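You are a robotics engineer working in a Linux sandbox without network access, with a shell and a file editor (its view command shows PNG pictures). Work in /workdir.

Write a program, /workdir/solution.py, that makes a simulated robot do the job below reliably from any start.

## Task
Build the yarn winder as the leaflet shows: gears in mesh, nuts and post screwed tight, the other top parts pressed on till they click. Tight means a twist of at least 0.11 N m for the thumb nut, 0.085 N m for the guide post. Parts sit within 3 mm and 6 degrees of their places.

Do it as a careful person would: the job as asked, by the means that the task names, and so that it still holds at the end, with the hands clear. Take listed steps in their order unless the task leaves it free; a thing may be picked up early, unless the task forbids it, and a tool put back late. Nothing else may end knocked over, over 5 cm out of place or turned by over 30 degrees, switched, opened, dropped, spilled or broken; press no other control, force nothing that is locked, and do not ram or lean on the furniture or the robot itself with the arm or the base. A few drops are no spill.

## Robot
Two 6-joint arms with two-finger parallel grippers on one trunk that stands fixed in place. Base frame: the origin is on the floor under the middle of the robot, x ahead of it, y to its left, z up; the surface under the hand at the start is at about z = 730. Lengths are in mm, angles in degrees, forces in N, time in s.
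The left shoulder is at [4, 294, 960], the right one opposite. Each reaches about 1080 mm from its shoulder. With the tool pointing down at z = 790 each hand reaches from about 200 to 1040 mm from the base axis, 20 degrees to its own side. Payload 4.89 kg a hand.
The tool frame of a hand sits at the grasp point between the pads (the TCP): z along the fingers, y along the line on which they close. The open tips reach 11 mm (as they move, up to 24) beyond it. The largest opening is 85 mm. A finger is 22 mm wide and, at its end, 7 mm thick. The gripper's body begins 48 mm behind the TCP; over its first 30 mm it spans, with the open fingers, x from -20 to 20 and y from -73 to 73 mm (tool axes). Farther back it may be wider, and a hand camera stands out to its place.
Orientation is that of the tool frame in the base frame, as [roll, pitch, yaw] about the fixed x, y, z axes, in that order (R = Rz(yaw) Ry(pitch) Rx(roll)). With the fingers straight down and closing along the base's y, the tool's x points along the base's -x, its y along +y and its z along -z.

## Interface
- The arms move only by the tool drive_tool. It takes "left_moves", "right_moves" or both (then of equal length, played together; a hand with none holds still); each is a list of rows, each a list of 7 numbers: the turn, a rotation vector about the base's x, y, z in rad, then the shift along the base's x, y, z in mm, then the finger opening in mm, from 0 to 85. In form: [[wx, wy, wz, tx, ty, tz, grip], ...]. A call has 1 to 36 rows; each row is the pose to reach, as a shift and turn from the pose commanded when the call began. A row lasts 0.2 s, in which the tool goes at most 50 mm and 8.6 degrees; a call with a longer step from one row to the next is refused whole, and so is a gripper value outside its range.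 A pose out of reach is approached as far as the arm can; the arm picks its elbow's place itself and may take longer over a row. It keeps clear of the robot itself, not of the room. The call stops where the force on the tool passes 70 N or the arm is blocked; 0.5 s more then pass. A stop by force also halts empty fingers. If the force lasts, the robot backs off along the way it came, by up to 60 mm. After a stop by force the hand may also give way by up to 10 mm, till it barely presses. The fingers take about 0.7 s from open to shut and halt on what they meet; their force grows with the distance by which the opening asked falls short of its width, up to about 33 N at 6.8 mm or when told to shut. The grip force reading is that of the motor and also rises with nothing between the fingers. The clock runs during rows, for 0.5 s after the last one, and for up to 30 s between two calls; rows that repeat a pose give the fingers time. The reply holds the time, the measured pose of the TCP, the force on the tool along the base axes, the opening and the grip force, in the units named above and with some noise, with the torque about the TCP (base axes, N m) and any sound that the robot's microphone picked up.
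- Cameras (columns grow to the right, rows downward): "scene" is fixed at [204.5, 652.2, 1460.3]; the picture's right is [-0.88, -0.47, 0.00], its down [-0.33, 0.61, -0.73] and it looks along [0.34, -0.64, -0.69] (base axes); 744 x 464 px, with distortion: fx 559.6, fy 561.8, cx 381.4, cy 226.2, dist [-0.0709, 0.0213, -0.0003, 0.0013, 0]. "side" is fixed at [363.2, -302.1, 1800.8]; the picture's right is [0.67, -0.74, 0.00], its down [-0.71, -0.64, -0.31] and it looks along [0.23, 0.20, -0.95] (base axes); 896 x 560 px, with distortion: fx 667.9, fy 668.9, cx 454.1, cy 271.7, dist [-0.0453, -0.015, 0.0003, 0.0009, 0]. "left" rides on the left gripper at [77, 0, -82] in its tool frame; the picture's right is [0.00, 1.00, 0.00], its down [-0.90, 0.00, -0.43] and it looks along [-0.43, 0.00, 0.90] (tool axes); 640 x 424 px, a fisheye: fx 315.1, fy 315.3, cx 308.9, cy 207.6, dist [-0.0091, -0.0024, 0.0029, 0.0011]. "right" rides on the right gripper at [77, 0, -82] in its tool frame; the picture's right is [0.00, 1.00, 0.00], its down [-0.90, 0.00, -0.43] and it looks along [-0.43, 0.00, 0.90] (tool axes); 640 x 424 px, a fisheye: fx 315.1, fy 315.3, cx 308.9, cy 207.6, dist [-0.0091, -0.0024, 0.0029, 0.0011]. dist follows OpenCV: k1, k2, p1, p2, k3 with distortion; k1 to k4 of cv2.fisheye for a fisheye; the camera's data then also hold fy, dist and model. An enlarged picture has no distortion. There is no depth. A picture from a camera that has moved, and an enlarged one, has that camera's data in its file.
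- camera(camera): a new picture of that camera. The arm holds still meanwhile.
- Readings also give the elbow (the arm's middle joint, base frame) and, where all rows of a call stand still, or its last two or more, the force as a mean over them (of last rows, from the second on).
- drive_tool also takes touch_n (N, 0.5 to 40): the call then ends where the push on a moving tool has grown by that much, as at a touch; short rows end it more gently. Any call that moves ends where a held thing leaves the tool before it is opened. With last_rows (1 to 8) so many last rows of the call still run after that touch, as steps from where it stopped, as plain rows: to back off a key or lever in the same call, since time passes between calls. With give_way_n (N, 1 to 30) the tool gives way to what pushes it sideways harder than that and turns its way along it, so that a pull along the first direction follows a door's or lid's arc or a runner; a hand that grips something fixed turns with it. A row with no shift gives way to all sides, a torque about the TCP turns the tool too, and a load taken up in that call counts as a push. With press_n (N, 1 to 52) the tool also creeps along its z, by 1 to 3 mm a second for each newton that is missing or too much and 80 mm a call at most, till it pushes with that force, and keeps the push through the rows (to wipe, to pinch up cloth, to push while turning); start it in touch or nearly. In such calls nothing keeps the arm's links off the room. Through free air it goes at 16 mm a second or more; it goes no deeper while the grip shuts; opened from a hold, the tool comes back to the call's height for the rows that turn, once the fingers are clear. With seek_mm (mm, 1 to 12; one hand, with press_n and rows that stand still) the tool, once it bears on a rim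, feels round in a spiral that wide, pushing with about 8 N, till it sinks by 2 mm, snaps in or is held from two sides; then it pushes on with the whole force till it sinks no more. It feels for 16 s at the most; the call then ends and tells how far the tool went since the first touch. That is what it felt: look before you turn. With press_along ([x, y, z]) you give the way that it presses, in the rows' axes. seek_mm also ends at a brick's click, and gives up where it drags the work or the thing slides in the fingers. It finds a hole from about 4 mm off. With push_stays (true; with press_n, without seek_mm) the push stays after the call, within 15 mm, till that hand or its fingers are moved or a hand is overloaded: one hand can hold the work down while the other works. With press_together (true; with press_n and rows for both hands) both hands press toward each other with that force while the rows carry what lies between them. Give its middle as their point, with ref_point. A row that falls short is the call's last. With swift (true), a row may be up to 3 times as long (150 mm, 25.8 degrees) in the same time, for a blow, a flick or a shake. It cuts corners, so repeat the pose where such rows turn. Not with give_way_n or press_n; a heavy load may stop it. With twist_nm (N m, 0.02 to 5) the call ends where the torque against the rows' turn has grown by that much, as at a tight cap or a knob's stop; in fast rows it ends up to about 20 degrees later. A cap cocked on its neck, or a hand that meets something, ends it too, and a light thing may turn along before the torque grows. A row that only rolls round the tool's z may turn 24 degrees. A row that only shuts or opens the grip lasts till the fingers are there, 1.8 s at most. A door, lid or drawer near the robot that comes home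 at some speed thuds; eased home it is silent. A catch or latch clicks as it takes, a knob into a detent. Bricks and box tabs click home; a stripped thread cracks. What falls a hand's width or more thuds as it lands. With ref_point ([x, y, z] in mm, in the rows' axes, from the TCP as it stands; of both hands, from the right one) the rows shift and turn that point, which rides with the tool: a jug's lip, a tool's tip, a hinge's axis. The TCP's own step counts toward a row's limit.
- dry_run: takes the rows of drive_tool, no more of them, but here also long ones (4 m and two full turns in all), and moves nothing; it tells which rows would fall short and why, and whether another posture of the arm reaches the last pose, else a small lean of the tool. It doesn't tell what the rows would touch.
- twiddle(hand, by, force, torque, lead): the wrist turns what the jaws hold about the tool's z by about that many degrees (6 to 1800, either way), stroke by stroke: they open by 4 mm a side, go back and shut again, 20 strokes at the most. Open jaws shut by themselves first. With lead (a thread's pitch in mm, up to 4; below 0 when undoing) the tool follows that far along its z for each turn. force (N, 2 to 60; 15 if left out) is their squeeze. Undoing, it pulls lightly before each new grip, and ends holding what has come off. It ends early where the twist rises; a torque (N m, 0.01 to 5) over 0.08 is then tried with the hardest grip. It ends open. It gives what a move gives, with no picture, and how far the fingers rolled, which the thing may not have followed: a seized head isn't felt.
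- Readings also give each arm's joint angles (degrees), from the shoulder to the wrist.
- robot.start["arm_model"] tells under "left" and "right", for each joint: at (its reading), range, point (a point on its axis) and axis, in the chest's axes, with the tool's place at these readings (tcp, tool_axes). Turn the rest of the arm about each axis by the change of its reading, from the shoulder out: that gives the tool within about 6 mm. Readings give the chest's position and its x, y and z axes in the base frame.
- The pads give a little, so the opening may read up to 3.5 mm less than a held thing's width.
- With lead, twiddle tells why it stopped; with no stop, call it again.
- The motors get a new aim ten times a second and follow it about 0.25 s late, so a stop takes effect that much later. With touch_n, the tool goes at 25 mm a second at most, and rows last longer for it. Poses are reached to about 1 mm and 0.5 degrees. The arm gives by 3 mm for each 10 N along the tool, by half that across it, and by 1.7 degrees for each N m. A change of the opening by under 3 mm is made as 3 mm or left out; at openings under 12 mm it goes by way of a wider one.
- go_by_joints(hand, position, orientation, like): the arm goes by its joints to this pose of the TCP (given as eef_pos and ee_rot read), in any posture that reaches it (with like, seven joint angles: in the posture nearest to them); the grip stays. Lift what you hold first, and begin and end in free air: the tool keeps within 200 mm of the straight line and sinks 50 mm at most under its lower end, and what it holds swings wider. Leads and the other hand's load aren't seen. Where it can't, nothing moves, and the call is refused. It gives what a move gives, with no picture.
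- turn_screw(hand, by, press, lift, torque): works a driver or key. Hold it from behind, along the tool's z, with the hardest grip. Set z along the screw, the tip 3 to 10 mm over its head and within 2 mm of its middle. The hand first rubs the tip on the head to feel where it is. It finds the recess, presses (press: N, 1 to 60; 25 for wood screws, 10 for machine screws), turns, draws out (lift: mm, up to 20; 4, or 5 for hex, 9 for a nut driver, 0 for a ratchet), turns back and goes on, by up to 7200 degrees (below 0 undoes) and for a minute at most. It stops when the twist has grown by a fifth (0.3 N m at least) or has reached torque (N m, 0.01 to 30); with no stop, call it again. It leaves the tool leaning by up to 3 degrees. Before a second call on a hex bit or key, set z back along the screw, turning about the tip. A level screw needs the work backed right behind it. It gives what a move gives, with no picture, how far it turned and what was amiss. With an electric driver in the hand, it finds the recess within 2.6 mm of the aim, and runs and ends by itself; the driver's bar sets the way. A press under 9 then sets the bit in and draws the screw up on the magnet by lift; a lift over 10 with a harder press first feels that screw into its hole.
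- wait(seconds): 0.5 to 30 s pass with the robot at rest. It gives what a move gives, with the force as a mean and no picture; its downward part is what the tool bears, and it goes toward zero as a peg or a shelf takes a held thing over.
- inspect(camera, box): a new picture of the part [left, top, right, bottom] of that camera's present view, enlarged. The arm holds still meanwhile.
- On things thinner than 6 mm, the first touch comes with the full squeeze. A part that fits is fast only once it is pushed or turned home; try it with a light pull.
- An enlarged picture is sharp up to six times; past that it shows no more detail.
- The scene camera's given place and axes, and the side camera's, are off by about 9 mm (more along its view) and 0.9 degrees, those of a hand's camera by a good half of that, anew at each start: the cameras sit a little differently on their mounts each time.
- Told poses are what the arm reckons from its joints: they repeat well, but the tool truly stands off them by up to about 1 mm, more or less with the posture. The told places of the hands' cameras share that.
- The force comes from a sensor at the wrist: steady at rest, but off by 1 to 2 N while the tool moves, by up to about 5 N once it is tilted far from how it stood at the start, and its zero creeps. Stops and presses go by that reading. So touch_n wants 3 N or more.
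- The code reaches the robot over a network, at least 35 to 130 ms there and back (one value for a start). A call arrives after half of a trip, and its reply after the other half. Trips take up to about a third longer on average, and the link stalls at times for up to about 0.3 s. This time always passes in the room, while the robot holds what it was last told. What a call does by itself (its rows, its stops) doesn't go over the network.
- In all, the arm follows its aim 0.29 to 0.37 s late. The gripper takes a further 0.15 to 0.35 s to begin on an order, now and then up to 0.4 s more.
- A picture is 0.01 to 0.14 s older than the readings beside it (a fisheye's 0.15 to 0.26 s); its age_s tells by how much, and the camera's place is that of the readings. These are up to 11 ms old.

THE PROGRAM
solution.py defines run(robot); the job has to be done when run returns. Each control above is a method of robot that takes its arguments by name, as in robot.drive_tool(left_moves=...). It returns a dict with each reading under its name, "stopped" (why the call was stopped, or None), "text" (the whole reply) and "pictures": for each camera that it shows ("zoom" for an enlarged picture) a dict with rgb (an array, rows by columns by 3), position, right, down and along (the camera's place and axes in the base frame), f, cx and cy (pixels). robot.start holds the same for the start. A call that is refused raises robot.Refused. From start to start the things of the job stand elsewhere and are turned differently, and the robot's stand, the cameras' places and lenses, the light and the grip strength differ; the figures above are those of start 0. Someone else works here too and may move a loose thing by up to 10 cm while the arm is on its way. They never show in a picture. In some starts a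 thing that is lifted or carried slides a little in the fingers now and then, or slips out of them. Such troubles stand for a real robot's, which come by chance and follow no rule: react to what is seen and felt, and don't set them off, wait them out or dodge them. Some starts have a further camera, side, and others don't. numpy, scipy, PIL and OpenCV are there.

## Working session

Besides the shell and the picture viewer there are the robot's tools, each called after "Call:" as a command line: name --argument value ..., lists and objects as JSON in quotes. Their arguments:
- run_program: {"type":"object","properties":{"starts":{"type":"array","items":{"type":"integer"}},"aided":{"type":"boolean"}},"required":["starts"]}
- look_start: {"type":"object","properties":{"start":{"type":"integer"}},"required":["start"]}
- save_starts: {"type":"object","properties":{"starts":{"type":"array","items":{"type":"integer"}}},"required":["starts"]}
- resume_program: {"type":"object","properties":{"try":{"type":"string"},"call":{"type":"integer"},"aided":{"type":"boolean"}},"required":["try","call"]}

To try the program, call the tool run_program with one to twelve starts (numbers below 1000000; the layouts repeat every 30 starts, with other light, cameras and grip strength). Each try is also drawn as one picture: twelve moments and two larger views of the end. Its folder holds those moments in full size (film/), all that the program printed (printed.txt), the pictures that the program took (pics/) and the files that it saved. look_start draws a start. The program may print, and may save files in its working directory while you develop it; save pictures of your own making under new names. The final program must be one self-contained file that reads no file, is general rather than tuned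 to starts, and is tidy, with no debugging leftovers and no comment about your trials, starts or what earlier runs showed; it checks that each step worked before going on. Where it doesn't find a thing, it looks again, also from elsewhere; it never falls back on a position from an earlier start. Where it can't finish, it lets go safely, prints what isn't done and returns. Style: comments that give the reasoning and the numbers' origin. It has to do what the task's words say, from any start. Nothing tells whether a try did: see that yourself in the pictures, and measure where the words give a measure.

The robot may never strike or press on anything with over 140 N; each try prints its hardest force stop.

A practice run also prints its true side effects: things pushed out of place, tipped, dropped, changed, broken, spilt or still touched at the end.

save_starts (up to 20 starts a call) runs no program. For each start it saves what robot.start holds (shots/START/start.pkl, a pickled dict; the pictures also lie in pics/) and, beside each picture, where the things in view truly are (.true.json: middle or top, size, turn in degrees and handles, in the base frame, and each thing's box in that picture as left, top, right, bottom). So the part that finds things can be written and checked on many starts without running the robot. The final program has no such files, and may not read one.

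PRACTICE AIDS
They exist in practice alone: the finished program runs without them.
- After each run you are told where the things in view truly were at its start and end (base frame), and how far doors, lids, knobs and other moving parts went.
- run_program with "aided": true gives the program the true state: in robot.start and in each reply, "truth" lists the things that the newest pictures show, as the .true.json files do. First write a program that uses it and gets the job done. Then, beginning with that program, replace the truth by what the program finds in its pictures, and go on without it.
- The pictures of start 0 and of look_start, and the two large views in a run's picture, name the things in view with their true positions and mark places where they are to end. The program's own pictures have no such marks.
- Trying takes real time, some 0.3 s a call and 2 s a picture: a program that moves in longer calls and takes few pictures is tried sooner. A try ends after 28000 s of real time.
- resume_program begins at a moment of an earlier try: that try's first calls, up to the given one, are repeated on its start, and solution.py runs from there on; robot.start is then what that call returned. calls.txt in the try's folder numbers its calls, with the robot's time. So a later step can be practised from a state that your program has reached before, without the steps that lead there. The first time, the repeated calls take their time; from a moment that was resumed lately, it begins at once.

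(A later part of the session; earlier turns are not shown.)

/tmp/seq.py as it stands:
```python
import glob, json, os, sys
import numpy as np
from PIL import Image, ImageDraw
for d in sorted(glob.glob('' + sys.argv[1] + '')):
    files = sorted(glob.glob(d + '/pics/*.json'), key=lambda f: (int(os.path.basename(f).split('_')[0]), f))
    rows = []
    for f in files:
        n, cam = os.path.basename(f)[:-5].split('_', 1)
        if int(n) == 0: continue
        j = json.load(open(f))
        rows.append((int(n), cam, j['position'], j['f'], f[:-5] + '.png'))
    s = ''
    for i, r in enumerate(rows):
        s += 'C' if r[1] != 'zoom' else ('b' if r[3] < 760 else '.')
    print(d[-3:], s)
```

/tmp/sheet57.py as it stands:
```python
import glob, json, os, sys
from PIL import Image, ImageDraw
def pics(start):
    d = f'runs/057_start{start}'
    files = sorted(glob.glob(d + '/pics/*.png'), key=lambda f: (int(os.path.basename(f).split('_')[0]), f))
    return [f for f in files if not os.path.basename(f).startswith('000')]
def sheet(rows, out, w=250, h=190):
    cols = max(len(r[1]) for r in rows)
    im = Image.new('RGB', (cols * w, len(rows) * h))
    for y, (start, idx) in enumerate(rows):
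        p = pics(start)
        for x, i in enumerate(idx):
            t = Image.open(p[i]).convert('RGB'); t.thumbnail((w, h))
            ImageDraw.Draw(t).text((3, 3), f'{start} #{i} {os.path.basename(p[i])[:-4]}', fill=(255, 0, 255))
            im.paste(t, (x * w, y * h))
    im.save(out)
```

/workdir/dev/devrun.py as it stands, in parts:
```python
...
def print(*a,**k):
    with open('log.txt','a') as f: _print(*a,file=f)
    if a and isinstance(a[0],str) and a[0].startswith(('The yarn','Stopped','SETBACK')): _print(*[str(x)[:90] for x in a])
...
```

Call:
run_program --starts '[133,134,135,136,137,138,139,140,142,143,144,145]'

```text
start 133: the program ran to its end; ended at 1701 s after 633 calls; force stops 0; side effects: none; picture: runs/058_start133/film.png
truly, at the start (base frame, mm): gear spacer middle [551.0, -394.0, 735.0], turned -53.0 degrees; gear spacer middle [604.0, -272.0, 735.0], turned 113.0 degrees; gear spacer middle [756.0, -444.0, 735.0], turned 153.0 degrees; large gear middle [833.0, -259.0, 745.0], turned 90.0 degrees; middle gear middle [609.0, -572.0, 741.0], turned 64.0 degrees; small gear middle [619.0, -391.0, 755.0], turned -48.0 degrees; thumb nut middle [578.0, 268.0, 736.0], turned 22.0 degrees; thumb nut middle [756.0, 57.0, 736.0], turned -60.0 degrees; thumb nut middle [878.0, 130.0, 736.0], turned -49.0 degrees; crank handle middle [846.0, -91.0, 741.0], turned 18.0 degrees; yarn platter middle [582.0, -86.0, 738.0], turned -99.0 degrees; winding cone middle [708.0, 152.0, 752.0], turned 25.0 degrees; tension spool middle [847.0, -466.0, 741.0], turned 17.0 degrees; guide post middle [602.0, 172.0, 740.0], turned -65.0 degrees; guide eye middle [492.0, -36.0, 738.0], turned 167.0 degrees; braiding bobbin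 middle [655.0, 367.0, 748.0], turned -90.0 degrees
truly, at the end (base frame, mm): gear spacer middle [720.0, -87.0, 755.0], turned -63.0 degrees; gear spacer middle [720.0, -205.0, 755.0], turned 112.0 degrees; gear spacer middle [720.0, -132.0, 755.0], turned -162.0 degrees; large gear middle [720.0, -205.0, 775.0], turned -91.0 degrees; middle gear middle [720.0, -132.0, 771.0], turned 138.0 degrees; small gear middle [720.0, -86.0, 785.0], turned -29.0 degrees; thumb nut middle [720.0, -86.0, 824.0], turned 7.0 degrees; thumb nut middle [720.0, -132.0, 789.0], turned -14.0 degrees; thumb nut middle [720.0, -205.0, 789.0], turned 135.0 degrees; crank handle middle [719.0, -236.0, 797.0], turned 149.0 degrees; yarn platter middle [720.0, -86.0, 808.0], turned -99.0 degrees; winding cone middle [720.0, -86.0, 850.0], turned -74.0 degrees; tension spool middle [755.0, 2.0, 765.0], turned -105.0 degrees; guide post middle [690.0, 2.0, 791.0], turned -62.0 degrees; guide eye middle [690.0, 2.0, 838.0], turned 90.0 degrees; braiding bobbin middle [655.0, 367.0, 748.0], turned -90.0 degrees
The yarn winder is built.

start 134: the program ran to its end; ended at 1658 s after 626 calls; force stops 0; side effects: none; picture: runs/058_start134/film.png
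truly, at the start (base frame, mm): gear spacer middle [523.0, -201.0, 735.0], turned -39.0 degrees; gear spacer middle [424.0, -312.0, 735.0], turned -71.0 degrees; gear spacer middle [585.0, -229.0, 735.0], turned 30.0 degrees; large gear middle [686.0, -223.0, 745.0], turned -74.0 degrees; middle gear middle [736.0, -448.0, 741.0], turned -150.0 degrees; small gear middle [921.0, -279.0, 755.0], turned 11.0 degrees; thumb nut middle [747.0, -65.0, 736.0], turned 8.0 degrees; thumb nut middle [925.0, 327.0, 736.0], turned -80.0 degrees; thumb nut middle [558.0, 272.0, 736.0], turned -89.0 degrees; crank handle middle [757.0, -328.0, 741.0], turned 48.0 degrees; yarn platter middle [503.0, -48.0, 738.0], turned -47.0 degrees; winding cone middle [698.0, 222.0, 752.0], turned -175.0 degrees; tension spool middle [765.0, -121.0, 741.0], turned 138.0 degrees; guide post middle [551.0, 80.0, 740.0], turned 58.0 degrees; guide eye middle [753.0, 313.0, 738.0], turned 145.0 degrees
truly, at the end (base frame, mm): gear spacer middle [670.0, -32.0, 755.0], turned -9.0 degrees; gear spacer middle [670.0, 14.0, 755.0], turned -80.0 degrees; gear spacer middle [670.0, -105.0, 755.0], turned 47.0 degrees; large gear middle [670.0, -105.0, 775.0], turned -88.0 degrees; middle gear middle [670.0, -32.0, 771.0], turned -121.0 degrees; small gear middle [670.0, 14.0, 785.0], turned -30.0 degrees; thumb nut middle [670.0, -32.0, 789.0], turned -38.0 degrees; thumb nut middle [670.0, 14.0, 824.0], turned -174.0 degrees; thumb nut middle [670.0, -105.0, 789.0], turned -150.0 degrees; crank handle middle [671.0, -136.0, 797.0], turned 150.0 degrees; yarn platter middle [670.0, 14.0, 808.0], turned -47.0 degrees; winding cone middle [670.0, 14.0, 850.0], turned -60.0 degrees; tension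 spool middle [705.0, 102.0, 765.0], turned -25.0 degrees; guide post middle [640.0, 102.0, 791.0], turned -58.0 degrees; guide eye middle [640.0, 102.0, 838.0], turned 90.0 degrees; braiding bobbin middle [605.0, 467.0, 748.0], turned -90.0 degrees
The yarn winder is built.

start 135: the program ran to its end; ended at 1677 s after 636 calls; force stops 0; side effects: none; picture: runs/058_start135/film.png
truly, at the start (base frame, mm): gear spacer middle [770.0, 27.0, 735.0], turned 46.0 degrees; gear spacer middle [808.0, -426.0, 735.0], turned 21.0 degrees; gear spacer middle [720.0, -374.0, 735.0], turned 120.0 degrees; large gear middle [467.0, -218.0, 745.0], turned -61.0 degrees; middle gear middle [771.0, -208.0, 741.0], turned -18.0 degrees; small gear middle [775.0, -124.0, 755.0], turned -8.0 degrees; thumb nut middle [585.0, -61.0, 736.0], turned 95.0 degrees; thumb nut middle [769.0, 239.0, 736.0], turned -87.0 degrees; thumb nut middle [453.0, 54.0, 736.0], turned -174.0 degrees; crank handle middle [667.0, -285.0, 741.0], turned 26.0 degrees; yarn platter middle [506.0, 257.0, 738.0], turned 109.0 degrees; winding cone middle [619.0, 206.0, 752.0], turned -80.0 degrees; tension spool middle [738.0, -312.0, 741.0], turned -8.0 degrees; guide post middle [531.0, 12.0, 740.0], turned -106.0 degrees; guide eye middle [719.0, 356.0, 738.0], turned 39.0 degrees
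truly, at the end (base frame, mm): gear spacer middle [670.0, -105.0, 755.0], turned 31.0 degrees; gear spacer middle [670.0, 13.0, 755.0], turned 24.0 degrees; gear spacer middle [670.0, -32.0, 755.0], turned 164.0 degrees; large gear middle [670.0, -105.0, 775.0], turned -90.0 degrees; middle gear middle [670.0, -32.0, 771.0], turned 18.0 degrees; small gear middle [670.0, 14.0, 785.0], turned 32.0 degrees; thumb nut middle [670.0, -32.0, 789.0], turned 156.0 degrees; thumb nut middle [670.0, 13.0, 824.0], turned -87.0 degrees; thumb nut middle [670.0, -105.0, 789.0], turned -158.0 degrees; crank handle middle [670.0, -136.0, 797.0], turned 73.0 degrees; yarn platter middle [670.0, 14.0, 808.0], turned 97.0 degrees; winding cone middle [670.0, 14.0, 850.0], turned 70.0 degrees; tension spool middle [705.0, 102.0, 765.0], turned -26.0 degrees; guide post middle [640.0, 102.0, 791.0], turned 62.0 degrees; guide eye middle [640.0, 102.0, 838.0], turned 89.0 degrees; braiding bobbin middle [605.0, 467.0, 748.0], turned -90.0 degrees
The yarn winder is built.

start 136: the program ran to its end; ended at 1471 s after 522 calls; force stops 0; side effects: none; picture: runs/058_start136/film.png
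truly, at the start (base frame, mm): gear spacer middle [567.0, -266.0, 735.0], turned 94.0 degrees; gear spacer middle [526.0, -454.0, 735.0], turned 62.0 degrees; gear spacer middle [378.0, -158.0, 735.0], turned -26.0 degrees; large gear middle [827.0, -437.0, 745.0], turned -29.0 degrees; middle gear middle [627.0, -507.0, 741.0], turned 72.0 degrees; small gear middle [606.0, -417.0, 755.0], turned -93.0 degrees; thumb nut middle [762.0, 29.0, 736.0], turned 53.0 degrees; thumb nut middle [755.0, 355.0, 736.0], turned -79.0 degrees; thumb nut middle [476.0, -113.0, 736.0], turned 149.0 degrees; crank handle middle [633.0, -266.0, 741.0], turned -30.0 degrees; yarn platter middle [459.0, 170.0, 738.0], turned 108.0 degrees; winding cone middle [692.0, 147.0, 752.0], turned 66.0 degrees; tension spool middle [779.0, -236.0, 741.0], turned -124.0 degrees; guide post middle [682.0, 264.0, 740.0], turned -96.0 degrees; guide eye middle [586.0, 238.0, 738.0], turned 120.0 degrees
truly, at the end (base frame, mm): gear spacer middle [620.0, -155.0, 755.0], turned 110.0 degrees; gear spacer middle [620.0, -36.0, 755.0], turned 59.0 degrees; gear spacer middle [620.0, -83.0, 755.0], turned 5.0 degrees; large gear middle [620.0, -155.0, 775.0], turned -89.0 degrees; middle gear middle [620.0, -82.0, 771.0], turned 118.0 degrees; small gear middle [620.0, -36.0, 785.0], turned -60.0 degrees; thumb nut middle [620.0, -155.0, 789.0], turned 85.0 degrees; thumb nut middle [620.0, -37.0, 824.0], turned -78.0 degrees; thumb nut middle [620.0, -82.0, 789.0], turned -22.0 degrees; crank handle middle [621.0, -186.0, 797.0], turned 30.0 degrees; yarn platter middle [620.0, -36.0, 808.0], turned 93.0 degrees; winding cone middle [620.0, -36.0, 850.0], turned -61.0 degrees; tension spool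 middle [655.0, 52.0, 765.0], turned -75.0 degrees; guide post middle [590.0, 52.0, 791.0], turned 59.0 degrees; guide eye middle [590.0, 52.0, 838.0], turned -91.0 degrees; braiding bobbin middle [555.0, 417.0, 748.0], turned -90.0 degrees
The yarn winder is built.

start 137: the program ran to its end; ended at 1708 s after 634 calls; force stops 0; side effects: none; picture: runs/058_start137/film.png
truly, at the start (base frame, mm): gear spacer middle [530.0, 37.0, 735.0], turned 139.0 degrees; gear spacer middle [774.0, -356.0, 735.0], turned -122.0 degrees; gear spacer middle [847.0, -368.0, 735.0], turned -105.0 degrees; large gear middle [583.0, -254.0, 745.0], turned 130.0 degrees; middle gear middle [681.0, -492.0, 741.0], turned 40.0 degrees; small gear middle [795.0, -93.0, 755.0], turned -103.0 degrees; thumb nut middle [548.0, -76.0, 736.0], turned 92.0 degrees; thumb nut middle [812.0, 190.0, 736.0], turned -160.0 degrees; thumb nut middle [539.0, 244.0, 736.0], turned 1.0 degrees; crank handle middle [491.0, -67.0, 741.0], turned 127.0 degrees; yarn platter middle [479.0, 165.0, 738.0], turned 163.0 degrees; winding cone middle [696.0, 244.0, 752.0], turned -25.0 degrees; tension spool middle [819.0, -193.0, 741.0], turned 114.0 degrees; guide post middle [785.0, 129.0, 740.0], turned 14.0 degrees; guide eye middle [679.0, 143.0, 738.0], turned 51.0 degrees
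truly, at the end (base frame, mm): gear spacer middle [670.0, -105.0, 755.0], turned 113.0 degrees; gear spacer middle [670.0, -32.0, 755.0], turned -92.0 degrees; gear spacer middle [670.0, 14.0, 755.0], turned -112.0 degrees; large gear middle [670.0, -105.0, 775.0], turned -88.0 degrees; middle gear middle [670.0, -32.0, 771.0], turned 99.0 degrees; small gear middle [670.0, 14.0, 785.0], turned -89.0 degrees; thumb nut middle [670.0, -32.0, 789.0], turned 124.0 degrees; thumb nut middle [670.0, -105.0, 789.0], turned -169.0 degrees; thumb nut middle [670.0, 14.0, 824.0], turned -31.0 degrees; crank handle middle [671.0, -136.0, 797.0], turned 131.0 degrees; yarn platter middle [670.0, 14.0, 808.0], turned 162.0 degrees; winding cone middle [670.0, 14.0, 850.0], turned -57.0 degrees; tension spool middle [705.0, 102.0, 765.0], turned -76.0 degrees; guide post middle [640.0, 102.0, 791.0], turned -66.0 degrees; guide eye middle [640.0, 102.0, 838.0], turned 88.0 degrees; braiding bobbin middle [605.0, 467.0, 748.0], turned -90.0 degrees
The yarn winder is built.

start 138: the program ran to its end; ended at 1678 s after 622 calls; force stops 0; side effects: none; picture: runs/058_start138/film.png
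truly, at the start (base frame, mm): gear spacer middle [854.0, -396.0, 735.0], turned -148.0 degrees; gear spacer middle [820.0, -222.0, 735.0], turned 11.0 degrees; gear spacer middle [578.0, -332.0, 735.0], turned 61.0 degrees; large gear middle [657.0, -519.0, 745.0], turned 141.0 degrees; middle gear middle [596.0, -260.0, 741.0], turned 178.0 degrees; small gear middle [771.0, -418.0, 755.0], turned 179.0 degrees; thumb nut middle [848.0, 299.0, 736.0], turned -41.0 degrees; thumb nut middle [802.0, -30.0, 736.0], turned -179.0 degrees; thumb nut middle [796.0, 286.0, 736.0], turned -153.0 degrees; crank handle middle [789.0, -297.0, 741.0], turned -128.0 degrees; yarn platter middle [773.0, 114.0, 738.0], turned 90.0 degrees; winding cone middle [549.0, -11.0, 752.0], turned -158.0 degrees; tension spool middle [735.0, -358.0, 741.0], turned 65.0 degrees; guide post middle [532.0, 247.0, 740.0], turned 12.0 degrees; guide eye middle [572.0, 170.0, 738.0], turned -123.0 degrees
truly, at the end (base frame, mm): gear spacer middle [670.0, -37.0, 755.0], turned -153.0 degrees; gear spacer middle [670.0, -155.0, 755.0], turned 25.0 degrees; gear spacer middle [670.0, -82.0, 755.0], turned 61.0 degrees; large gear middle [670.0, -155.0, 775.0], turned -89.0 degrees; middle gear middle [670.0, -82.0, 771.0], turned -142.0 degrees; small gear middle [670.0, -37.0, 785.0], turned -120.0 degrees; thumb nut middle [670.0, -37.0, 824.0], turned -29.0 degrees; thumb nut middle [670.0, -82.0, 789.0], turned -178.0 degrees; thumb nut middle [670.0, -155.0, 789.0], turned 147.0 degrees; crank handle middle [670.0, -186.0, 797.0], turned 68.0 degrees; yarn platter middle [670.0, -37.0, 808.0], turned 75.0 degrees; winding cone middle [670.0, -37.0, 850.0], turned 60.0 degrees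; tension spool middle [705.0, 52.0, 765.0], turned -137.0 degrees; guide post middle [640.0, 52.0, 791.0], turned 41.0 degrees; guide eye middle [640.0, 52.0, 838.0], turned 90.0 degrees; braiding bobbin middle [605.0, 417.0, 748.0], turned -90.0 degrees
The yarn winder is built.

start 139: the program ran to its end; ended at 1467 s after 502 calls; force stops 0; side effects: none; picture: runs/058_start139/film.png
truly, at the start (base frame, mm): gear spacer middle [454.0, -133.0, 735.0], turned 34.0 degrees; gear spacer middle [718.0, -347.0, 735.0], turned -137.0 degrees; gear spacer middle [491.0, -341.0, 735.0], turned 124.0 degrees; large gear middle [738.0, -108.0, 745.0], turned 119.0 degrees; middle gear middle [365.0, -267.0, 741.0], turned 142.0 degrees; small gear middle [777.0, -330.0, 755.0], turned 148.0 degrees; thumb nut middle [521.0, 98.0, 736.0], turned -60.0 degrees; thumb nut middle [757.0, 243.0, 736.0], turned 158.0 degrees; thumb nut middle [730.0, 115.0, 736.0], turned -96.0 degrees; crank handle middle [669.0, -271.0, 741.0], turned -22.0 degrees; yarn platter middle [641.0, 147.0, 738.0], turned -13.0 degrees; winding cone middle [833.0, 338.0, 752.0], turned -59.0 degrees; tension spool middle [633.0, -386.0, 741.0], turned 124.0 degrees; guide post middle [404.0, 134.0, 740.0], turned 161.0 degrees; guide eye middle [672.0, 247.0, 738.0], turned 135.0 degrees
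truly, at the end (base frame, mm): gear spacer middle [620.0, -155.0, 755.0], turned 34.0 degrees; gear spacer middle [620.0, -82.0, 755.0], turned -107.0 degrees; gear spacer middle [620.0, -37.0, 755.0], turned 122.0 degrees; large gear middle [620.0, -155.0, 775.0], turned -89.0 degrees; middle gear middle [620.0, -82.0, 771.0], turned 180.0 degrees; small gear middle [620.0, -37.0, 785.0], turned 179.0 degrees; thumb nut middle [620.0, -82.0, 789.0], turned -90.0 degrees; thumb nut middle [620.0, -37.0, 824.0], turned 157.0 degrees; thumb nut middle [620.0, -155.0, 789.0], turned -128.0 degrees; crank handle middle [620.0, -186.0, 797.0], turned 93.0 degrees; yarn platter middle [620.0, -37.0, 808.0], turned -28.0 degrees; winding cone middle [620.0, -37.0, 850.0], turned -66.0 degrees; tension spool middle [655.0, 52.0, 765.0], turned -73.0 degrees; guide post middle [590.0, 52.0, 791.0], turned 46.0 degrees; guide eye middle [590.0, 52.0, 838.0], turned -90.0 degrees; braiding bobbin middle [555.0, 417.0, 748.0], turned -90.0 degrees
The yarn winder is built.

start 140: the program ran to its end; ended at 1802 s after 695 calls; force stops 0; side effects: none; picture: runs/058_start140/film.png
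truly, at the start (base frame, mm): gear spacer middle [535.0, -259.0, 735.0], turned 61.0 degrees; gear spacer middle [751.0, -242.0, 735.0], turned -170.0 degrees; gear spacer middle [889.0, -454.0, 735.0], turned -94.0 degrees; large gear middle [657.0, -316.0, 745.0], turned -110.0 degrees; middle gear middle [418.0, -46.0, 741.0], turned -148.0 degrees; small gear middle [792.0, -368.0, 755.0], turned 10.0 degrees; thumb nut middle [799.0, 327.0, 736.0], turned -161.0 degrees; thumb nut middle [812.0, 69.0, 736.0], turned -179.0 degrees; thumb nut middle [817.0, 265.0, 736.0], turned 12.0 degrees; crank handle middle [751.0, 76.0, 741.0], turned 78.0 degrees; yarn platter middle [545.0, 7.0, 738.0], turned 112.0 degrees; winding cone middle [788.0, 190.0, 752.0], turned 162.0 degrees; tension spool middle [815.0, -40.0, 741.0], turned -12.0 degrees; guide post middle [652.0, 220.0, 740.0], turned 73.0 degrees; guide eye middle [722.0, 284.0, 738.0], turned 31.0 degrees
truly, at the end (base frame, mm): gear spacer middle [670.0, -32.0, 755.0], turned 90.0 degrees; gear spacer middle [670.0, -105.0, 755.0], turned -156.0 degrees; gear spacer middle [670.0, 13.0, 755.0], turned -92.0 degrees; large gear middle [670.0, -105.0, 775.0], turned -91.0 degrees; middle gear middle [670.0, -32.0, 771.0], turned -100.0 degrees; small gear middle [670.0, 13.0, 785.0], turned 31.0 degrees; thumb nut middle [670.0, 13.0, 824.0], turned 169.0 degrees; thumb nut middle [670.0, -32.0, 789.0], turned 136.0 degrees; thumb nut middle [670.0, -105.0, 789.0], turned 12.0 degrees; crank handle middle [670.0, -136.0, 797.0], turned 89.0 degrees; yarn platter middle [670.0, 13.0, 808.0], turned 157.0 degrees; winding cone middle [670.0, 13.0, 850.0], turned -60.0 degrees; tension spool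 middle [705.0, 102.0, 765.0], turned 66.0 degrees; guide post middle [640.0, 102.0, 791.0], turned -56.0 degrees; guide eye middle [640.0, 102.0, 838.0], turned -90.0 degrees; braiding bobbin middle [605.0, 467.0, 748.0], turned -90.0 degrees
The yarn winder is built.

start 142: the program ran to its end; ended at 1651 s after 634 calls; force stops 0; side effects: none; picture: runs/058_start142/film.png
truly, at the start (base frame, mm): gear spacer middle [904.0, -341.0, 735.0], turned 32.0 degrees; gear spacer middle [639.0, -378.0, 735.0], turned 146.0 degrees; gear spacer middle [821.0, -108.0, 735.0], turned -99.0 degrees; large gear middle [647.0, -233.0, 745.0], turned -22.0 degrees; middle gear middle [673.0, -485.0, 741.0], turned -123.0 degrees; small gear middle [544.0, -163.0, 755.0], turned 173.0 degrees; thumb nut middle [609.0, 235.0, 736.0], turned -79.0 degrees; thumb nut middle [746.0, 182.0, 736.0], turned -112.0 degrees; thumb nut middle [516.0, 378.0, 736.0], turned -53.0 degrees; crank handle middle [585.0, -22.0, 741.0], turned -174.0 degrees; yarn platter middle [831.0, 281.0, 738.0], turned -94.0 degrees; winding cone middle [496.0, 262.0, 752.0], turned 139.0 degrees; tension spool middle [810.0, -18.0, 741.0], turned 2.0 degrees; guide post middle [812.0, 60.0, 740.0], turned -119.0 degrees; guide eye middle [663.0, 184.0, 738.0], turned 5.0 degrees; braiding bobbin middle [605.0, 467.0, 748.0], turned -90.0 degrees
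truly, at the end (base frame, mm): gear spacer middle [670.0, 14.0, 755.0], turned 29.0 degrees; gear spacer middle [670.0, -32.0, 755.0], turned 176.0 degrees; gear spacer middle [670.0, -105.0, 755.0], turned -97.0 degrees; large gear middle [670.0, -105.0, 775.0], turned -89.0 degrees; middle gear middle [670.0, -32.0, 771.0], turned -103.0 degrees; small gear middle [670.0, 13.0, 785.0], turned -180.0 degrees; thumb nut middle [670.0, -105.0, 789.0], turned -124.0 degrees; thumb nut middle [670.0, -32.0, 789.0], turned -157.0 degrees; thumb nut middle [670.0, 14.0, 824.0], turned -82.0 degrees; crank handle middle [671.0, -136.0, 797.0], turned 126.0 degrees; yarn platter middle [670.0, 13.0, 808.0], turned -109.0 degrees; winding cone middle [670.0, 14.0, 850.0], turned -67.0 degrees; tension spool middle [705.0, 102.0, 765.0], turned -20.0 degrees; guide post middle [640.0, 102.0, 791.0], turned 46.0 degrees; guide eye middle [640.0, 102.0, 838.0], turned 91.0 degrees; braiding bobbin middle [605.0, 467.0, 748.0], turned -90.0 degrees
The yarn winder is built.

start 143: the program ran to its end; ended at 1669 s after 626 calls; force stops 0; side effects: none; picture: runs/058_start143/film.png
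truly, at the start (base frame, mm): gear spacer middle [688.0, -212.0, 735.0], turned -46.0 degrees; gear spacer middle [522.0, -306.0, 735.0], turned 90.0 degrees; gear spacer middle [675.0, -263.0, 735.0], turned 79.0 degrees; large gear middle [785.0, -253.0, 745.0], turned -29.0 degrees; middle gear middle [604.0, -312.0, 741.0], turned 63.0 degrees; small gear middle [800.0, -390.0, 755.0], turned 83.0 degrees; thumb nut middle [850.0, 158.0, 736.0], turned 115.0 degrees; thumb nut middle [467.0, 89.0, 736.0], turned -151.0 degrees; thumb nut middle [772.0, 156.0, 736.0], turned 146.0 degrees; crank handle middle [729.0, -422.0, 741.0], turned -90.0 degrees; yarn platter middle [576.0, -70.0, 738.0], turned 160.0 degrees; winding cone middle [737.0, 358.0, 752.0], turned 67.0 degrees; tension spool middle [821.0, -82.0, 741.0], turned 92.0 degrees; guide post middle [591.0, 276.0, 740.0], turned 8.0 degrees; guide eye middle [683.0, 242.0, 738.0], turned 143.0 degrees; braiding bobbin middle [655.0, 467.0, 748.0], turned -90.0 degrees
truly, at the end (base frame, mm): gear spacer middle [720.0, -105.0, 755.0], turned -90.0 degrees; gear spacer middle [720.0, 13.0, 755.0], turned 92.0 degrees; gear spacer middle [720.0, -32.0, 755.0], turned 110.0 degrees; large gear middle [720.0, -105.0, 775.0], turned -89.0 degrees; middle gear middle [720.0, -32.0, 771.0], turned 139.0 degrees; small gear middle [720.0, 14.0, 785.0], turned 91.0 degrees; thumb nut middle [720.0, -105.0, 790.0], turned 115.0 degrees; thumb nut middle [720.0, 14.0, 824.0], turned -158.0 degrees; thumb nut middle [720.0, -32.0, 790.0], turned 177.0 degrees; crank handle middle [721.0, -136.0, 797.0], turned 54.0 degrees; yarn platter middle [720.0, 14.0, 808.0], turned 161.0 degrees; winding cone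 middle [720.0, 14.0, 850.0], turned -66.0 degrees; tension spool middle [755.0, 102.0, 765.0], turned -25.0 degrees; guide post middle [690.0, 102.0, 791.0], turned 162.0 degrees; guide eye middle [690.0, 102.0, 838.0], turned 90.0 degrees; braiding bobbin middle [655.0, 467.0, 748.0], turned -90.0 degrees
The yarn winder is built.

start 144: the program ran to its end; ended at 1707 s after 663 calls; force stops 0; side effects: none; picture: runs/058_start144/film.png
truly, at the start (base frame, mm): gear spacer middle [1036.0, -383.0, 735.0], turned 126.0 degrees; gear spacer middle [890.0, -81.0, 735.0], turned 85.0 degrees; gear spacer middle [968.0, -457.0, 735.0], turned -76.0 degrees; large gear middle [624.0, -411.0, 745.0], turned -155.0 degrees; middle gear middle [770.0, -334.0, 741.0], turned 75.0 degrees; small gear middle [849.0, -437.0, 755.0], turned 68.0 degrees; thumb nut middle [730.0, 229.0, 736.0], turned -50.0 degrees; thumb nut middle [849.0, 84.0, 736.0], turned 166.0 degrees; thumb nut middle [915.0, 36.0, 736.0], turned 172.0 degrees; crank handle middle [891.0, -205.0, 741.0], turned -169.0 degrees; yarn platter middle [757.0, 83.0, 738.0], turned -23.0 degrees; winding cone middle [1035.0, 227.0, 752.0], turned -73.0 degrees; tension spool middle [910.0, -409.0, 741.0], turned 122.0 degrees; guide post middle [606.0, 157.0, 740.0], turned 85.0 degrees; guide eye middle [533.0, 202.0, 738.0], turned 162.0 degrees; braiding bobbin middle [705.0, 367.0, 748.0], turned -90.0 degrees
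truly, at the end (base frame, mm): gear spacer middle [770.0, -132.0, 755.0], turned 141.0 degrees; gear spacer middle [770.0, -205.0, 755.0], turned 86.0 degrees; gear spacer middle [770.0, -87.0, 755.0], turned -77.0 degrees; large gear middle [770.0, -205.0, 775.0], turned -89.0 degrees; middle gear middle [770.0, -132.0, 771.0], turned 118.0 degrees; small gear middle [770.0, -86.0, 785.0], turned 90.0 degrees; thumb nut middle [770.0, -86.0, 824.0], turned -50.0 degrees; thumb nut middle [770.0, -205.0, 789.0], turned -165.0 degrees; thumb nut middle [770.0, -132.0, 789.0], turned -159.0 degrees; crank handle middle [771.0, -236.0, 797.0], turned 8.0 degrees; yarn platter middle [770.0, -86.0, 808.0], turned -27.0 degrees; winding cone middle [770.0, -86.0, 850.0], turned -54.0 degrees; tension spool middle [805.0, 2.0, 765.0], turned -149.0 degrees; guide post middle [740.0, 2.0, 791.0], turned 16.0 degrees; guide eye middle [740.0, 2.0, 838.0], turned 89.0 degrees
The yarn winder is built.

start 145: the program ran to its end; ended at 1427 s after 518 calls; force stops 0; side effects: none; picture: runs/058_start145/film.png
truly, at the start (base frame, mm): gear spacer middle [548.0, -60.0, 735.0], turned 141.0 degrees; gear spacer middle [425.0, -375.0, 735.0], turned 126.0 degrees; gear spacer middle [825.0, -82.0, 735.0], turned -46.0 degrees; large gear middle [796.0, -325.0, 745.0], turned 108.0 degrees; middle gear middle [648.0, -422.0, 741.0], turned 61.0 degrees; small gear middle [566.0, -199.0, 755.0], turned 139.0 degrees; thumb nut middle [634.0, 345.0, 736.0], turned -65.0 degrees; thumb nut middle [581.0, 58.0, 736.0], turned 133.0 degrees; thumb nut middle [828.0, 99.0, 736.0], turned -33.0 degrees; crank handle middle [763.0, 10.0, 741.0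], turned 178.0 degrees; yarn platter middle [641.0, 252.0, 738.0], turned -94.0 degrees; winding cone middle [393.0, 225.0, 752.0], turned -73.0 degrees; tension spool middle [821.0, -219.0, 741.0], turned -14.0 degrees; guide post middle [791.0, 299.0, 740.0], turned -88.0 degrees; guide eye middle [797.0, 188.0, 738.0], turned -60.0 degrees; braiding bobbin middle [605.0, 467.0, 748.0], turned -90.0 degrees
truly, at the end (base frame, mm): gear spacer middle [670.0, -105.0, 755.0], turned 142.0 degrees; gear spacer middle [670.0, 13.0, 755.0], turned 129.0 degrees; gear spacer middle [670.0, -32.0, 755.0], turned -14.0 degrees; large gear middle [670.0, -105.0, 775.0], turned -88.0 degrees; middle gear middle [670.0, -32.0, 771.0], turned 79.0 degrees; small gear middle [670.0, 14.0, 785.0], turned 150.0 degrees; thumb nut middle [670.0, 13.0, 824.0], turned -99.0 degrees; thumb nut middle [670.0, -32.0, 789.0], turned -167.0 degrees; thumb nut middle [670.0, -105.0, 789.0], turned -95.0 degrees; crank handle middle [671.0, -136.0, 797.0], turned 110.0 degrees; yarn platter middle [670.0, 14.0, 808.0], turned -91.0 degrees; winding cone middle [670.0, 14.0, 850.0], turned -60.0 degrees; tension spool middle [705.0, 102.0, 765.0], turned -77.0 degrees; guide post middle [640.0, 102.0, 791.0], turned 17.0 degrees; guide eye middle [640.0, 102.0, 838.0], turned 90.0 degrees; braiding bobbin middle [605.0, 467.0, 748.0], turned -90.0 degrees
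The yarn winder is built.
```

```bash
cd /workdir; python3 /tmp/seq.py 'runs/058_start*'; cat runs/058_start*/printed.txt | sort | uniq -c; python3 - <<'E'
import glob
from PIL import Image, ImageDraw
ds=sorted(glob.glob('runs/05[78]_start*'))
im=Image.new('RGB',(6*320,4*200))
for i,d in enumerate(ds):
    t=Image.open(d+'/film.png').crop((960,400,1280,600)); ImageDraw.Draw(t).text((270,3),d[-3:],fill=(255,0,255)); im.paste(t,(i%6*320,i//6*200))
im.save('/tmp/ends.png')
E
```

```text
133 CbbbbbbbbCCCbbbbbbbbCCC...........................bbbb............bb........bb..bb..bb................................bbb..bb.....C...............
134 CbbbbbbbbCCCbbbbbbbbCCC..............C....................bb.............bb........bb..bb....................................bbb..bb................
135 CbbbbbbbbCCCbbbbbbbbCCC.bbbbbbbb..........................bbbb............bb........bb..bb....................................bbb.bbb..bb............
136 CbbbbbbbbCCCbbbbbbbbCCC............................bb.............bb........bb..bb..bb...................bbb..bb............
137 CbbbbbbbbCCCbbbbbbbbCCC............................bbb............bb....C.......bb..bb..bb....................................bbb..bb............
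138 CbbbbbbbbCCCbbbbbbbbCCC.......................bbb.bbbb...........bbbb.......bC..bb..bb.........................C..............bbb..bb............
139 CbbbbbbbbCCCbbbbbbbbCCC.......................bbbb............bb........bb..bb...................bbb.bbb..bb............
140 CbbbbbbbbCCCbbbbbbbbCCC...........................bb............bbbb.......bb..bb....C....................................C..............bbb..bb................
142 CbbbbbbbbCCCbbbbbbbbCCC..............bb...bb..bb..bbbb............bb........bb..bb....................................bbb..bb..bb............bb..
143 CbbbbbbbbCCCbbbbbbbbCCC............................bb.............bb........C..bb..bb..bb....................................bbb..bb..bb............
144 CbbbbCbbbbbbbbCCCbbbbbbbbCCC..........................bbbb....................bb........bb..bb................................bbb.bbb..bb................
145 CbbbbbbbbCCCbbbbbbbbCCC.....C........................bb.............bb........bb..bb....................bb..bb................
     12 The yarn winder is built.
```

View /tmp/ends.png

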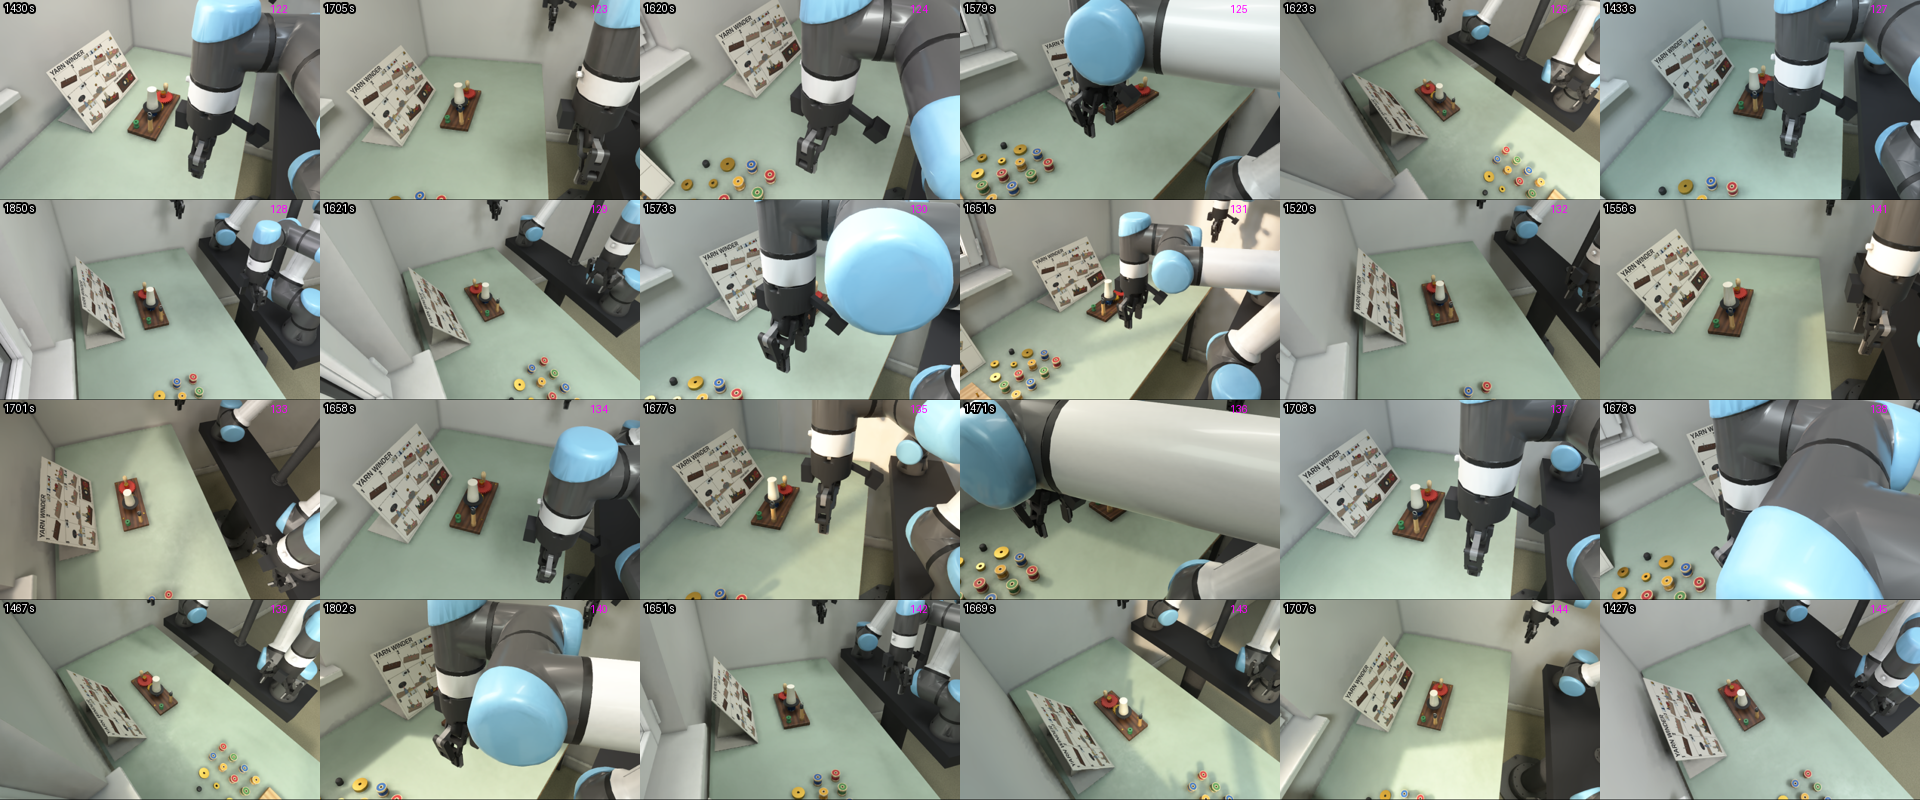

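```bash
cd /workdir && sed -e 's/057_start/058_start/' /tmp/sheet57.py > /tmp/sheet58.py && cat > /tmp/go58.py <<'E'
import sys; sys.path.insert(0,'/tmp')
from sheet58 import *
rows=[]
for s in (133,134,137,138,140,143,145):
    p=pics(s); cs=[i for i,f in enumerate(p) if 'zoom' not in f][7:]; print(s,cs,len(p))
    rows+=[(s,range(c-4,c+4)) for c in cs]
n=len(pics(142))
rows+=[(135,[22,23,24,31,32,33,34,35]),(142,range(36,44)),(142,range(44,52)),(142,range(n-8,n)),(144,range(0,8))]
sheet(rows[:7],'/tmp/s1.png',220,170); sheet(rows[7:],'/tmp/s2.png',220,170)
E
python3 /tmp/go58.py
```

```text
133 [130] 146
134 [37] 148
137 [72] 145
138 [77, 111] 145
140 [85, 122] 160
143 [76] 148
145 [28] 126
```

View /tmp/s1.png

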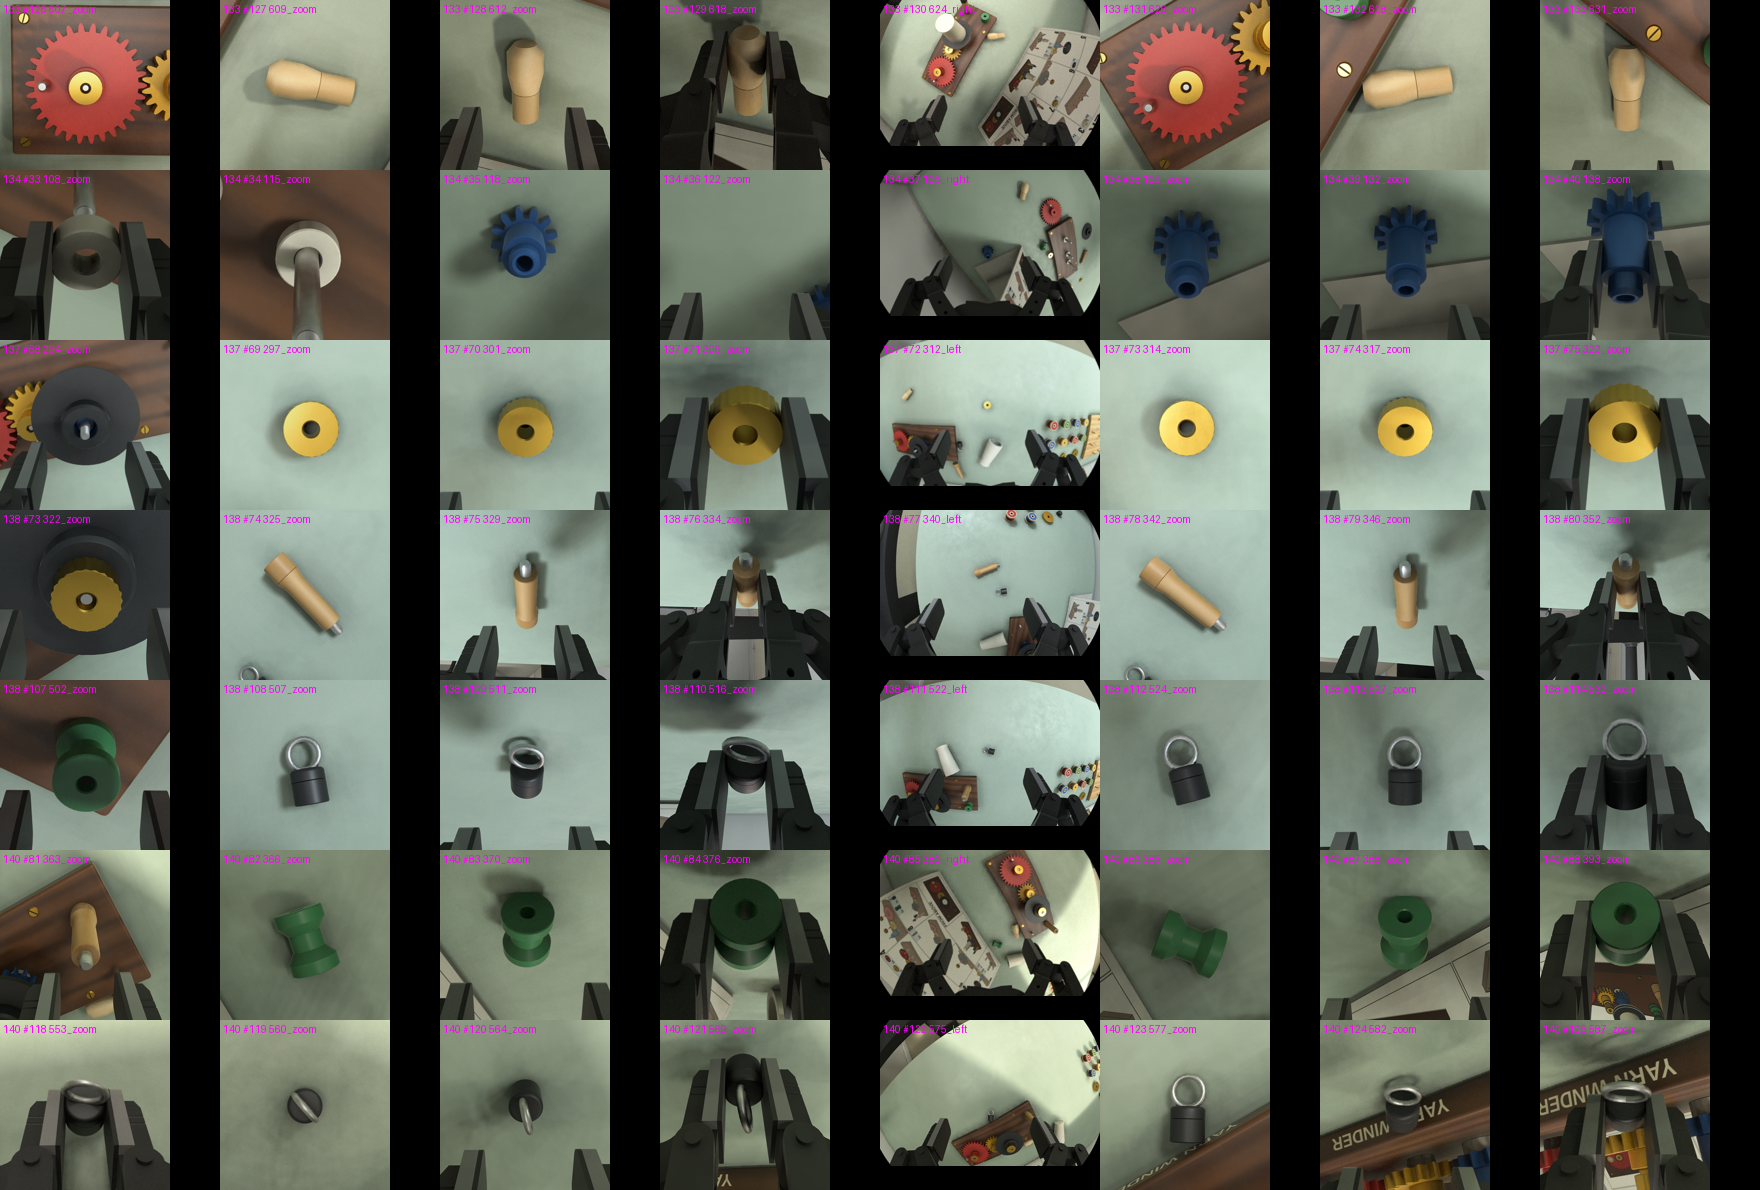

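View /tmp/s2.png

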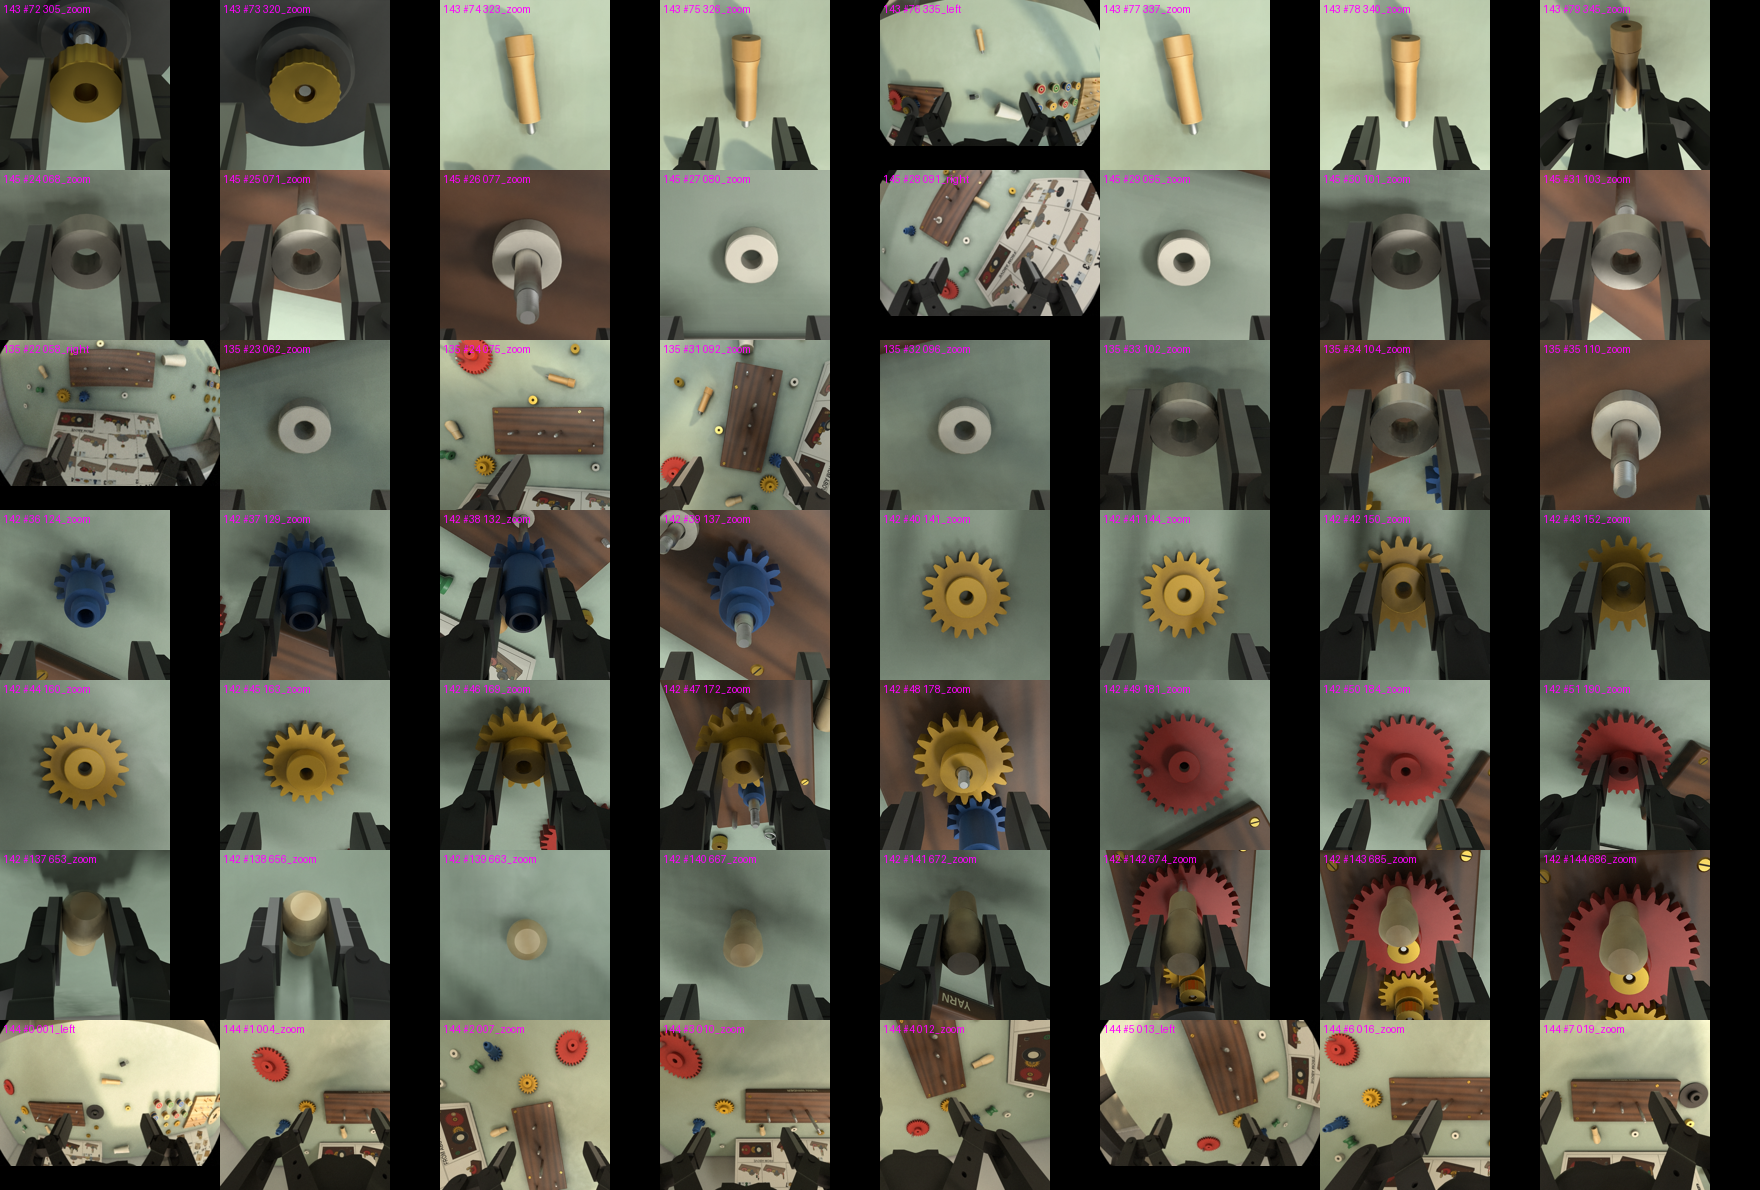

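```bash
cd /workdir && cmp solution.py runs/057_start122/solution.py && cmp solution.py runs/058_start145/solution.py && echo "identical to the tested file"; grep -nE "open\(|pickle|truth|# dev|np\.load|imread" solution.py; grep -nE "^(import|from) " solution.py; grep -niE "#.*(trial|earlier run|start [0-9]|layout|practice)" solution.py
```

```text
identical to the tested file
15:import collections
16:import contextlib
17:import copy
18:import functools
19:import itertools
21:import cv2
22:import numpy as np
23:from scipy.ndimage import gaussian_filter, maximum_filter
24:from scipy.optimize import least_squares
25:from scipy.spatial.distance import cdist
26:from scipy.spatial.transform import Rotation
1823:        patience = itertools.count(400, -1)         # trial plans; each takes up to a second
```

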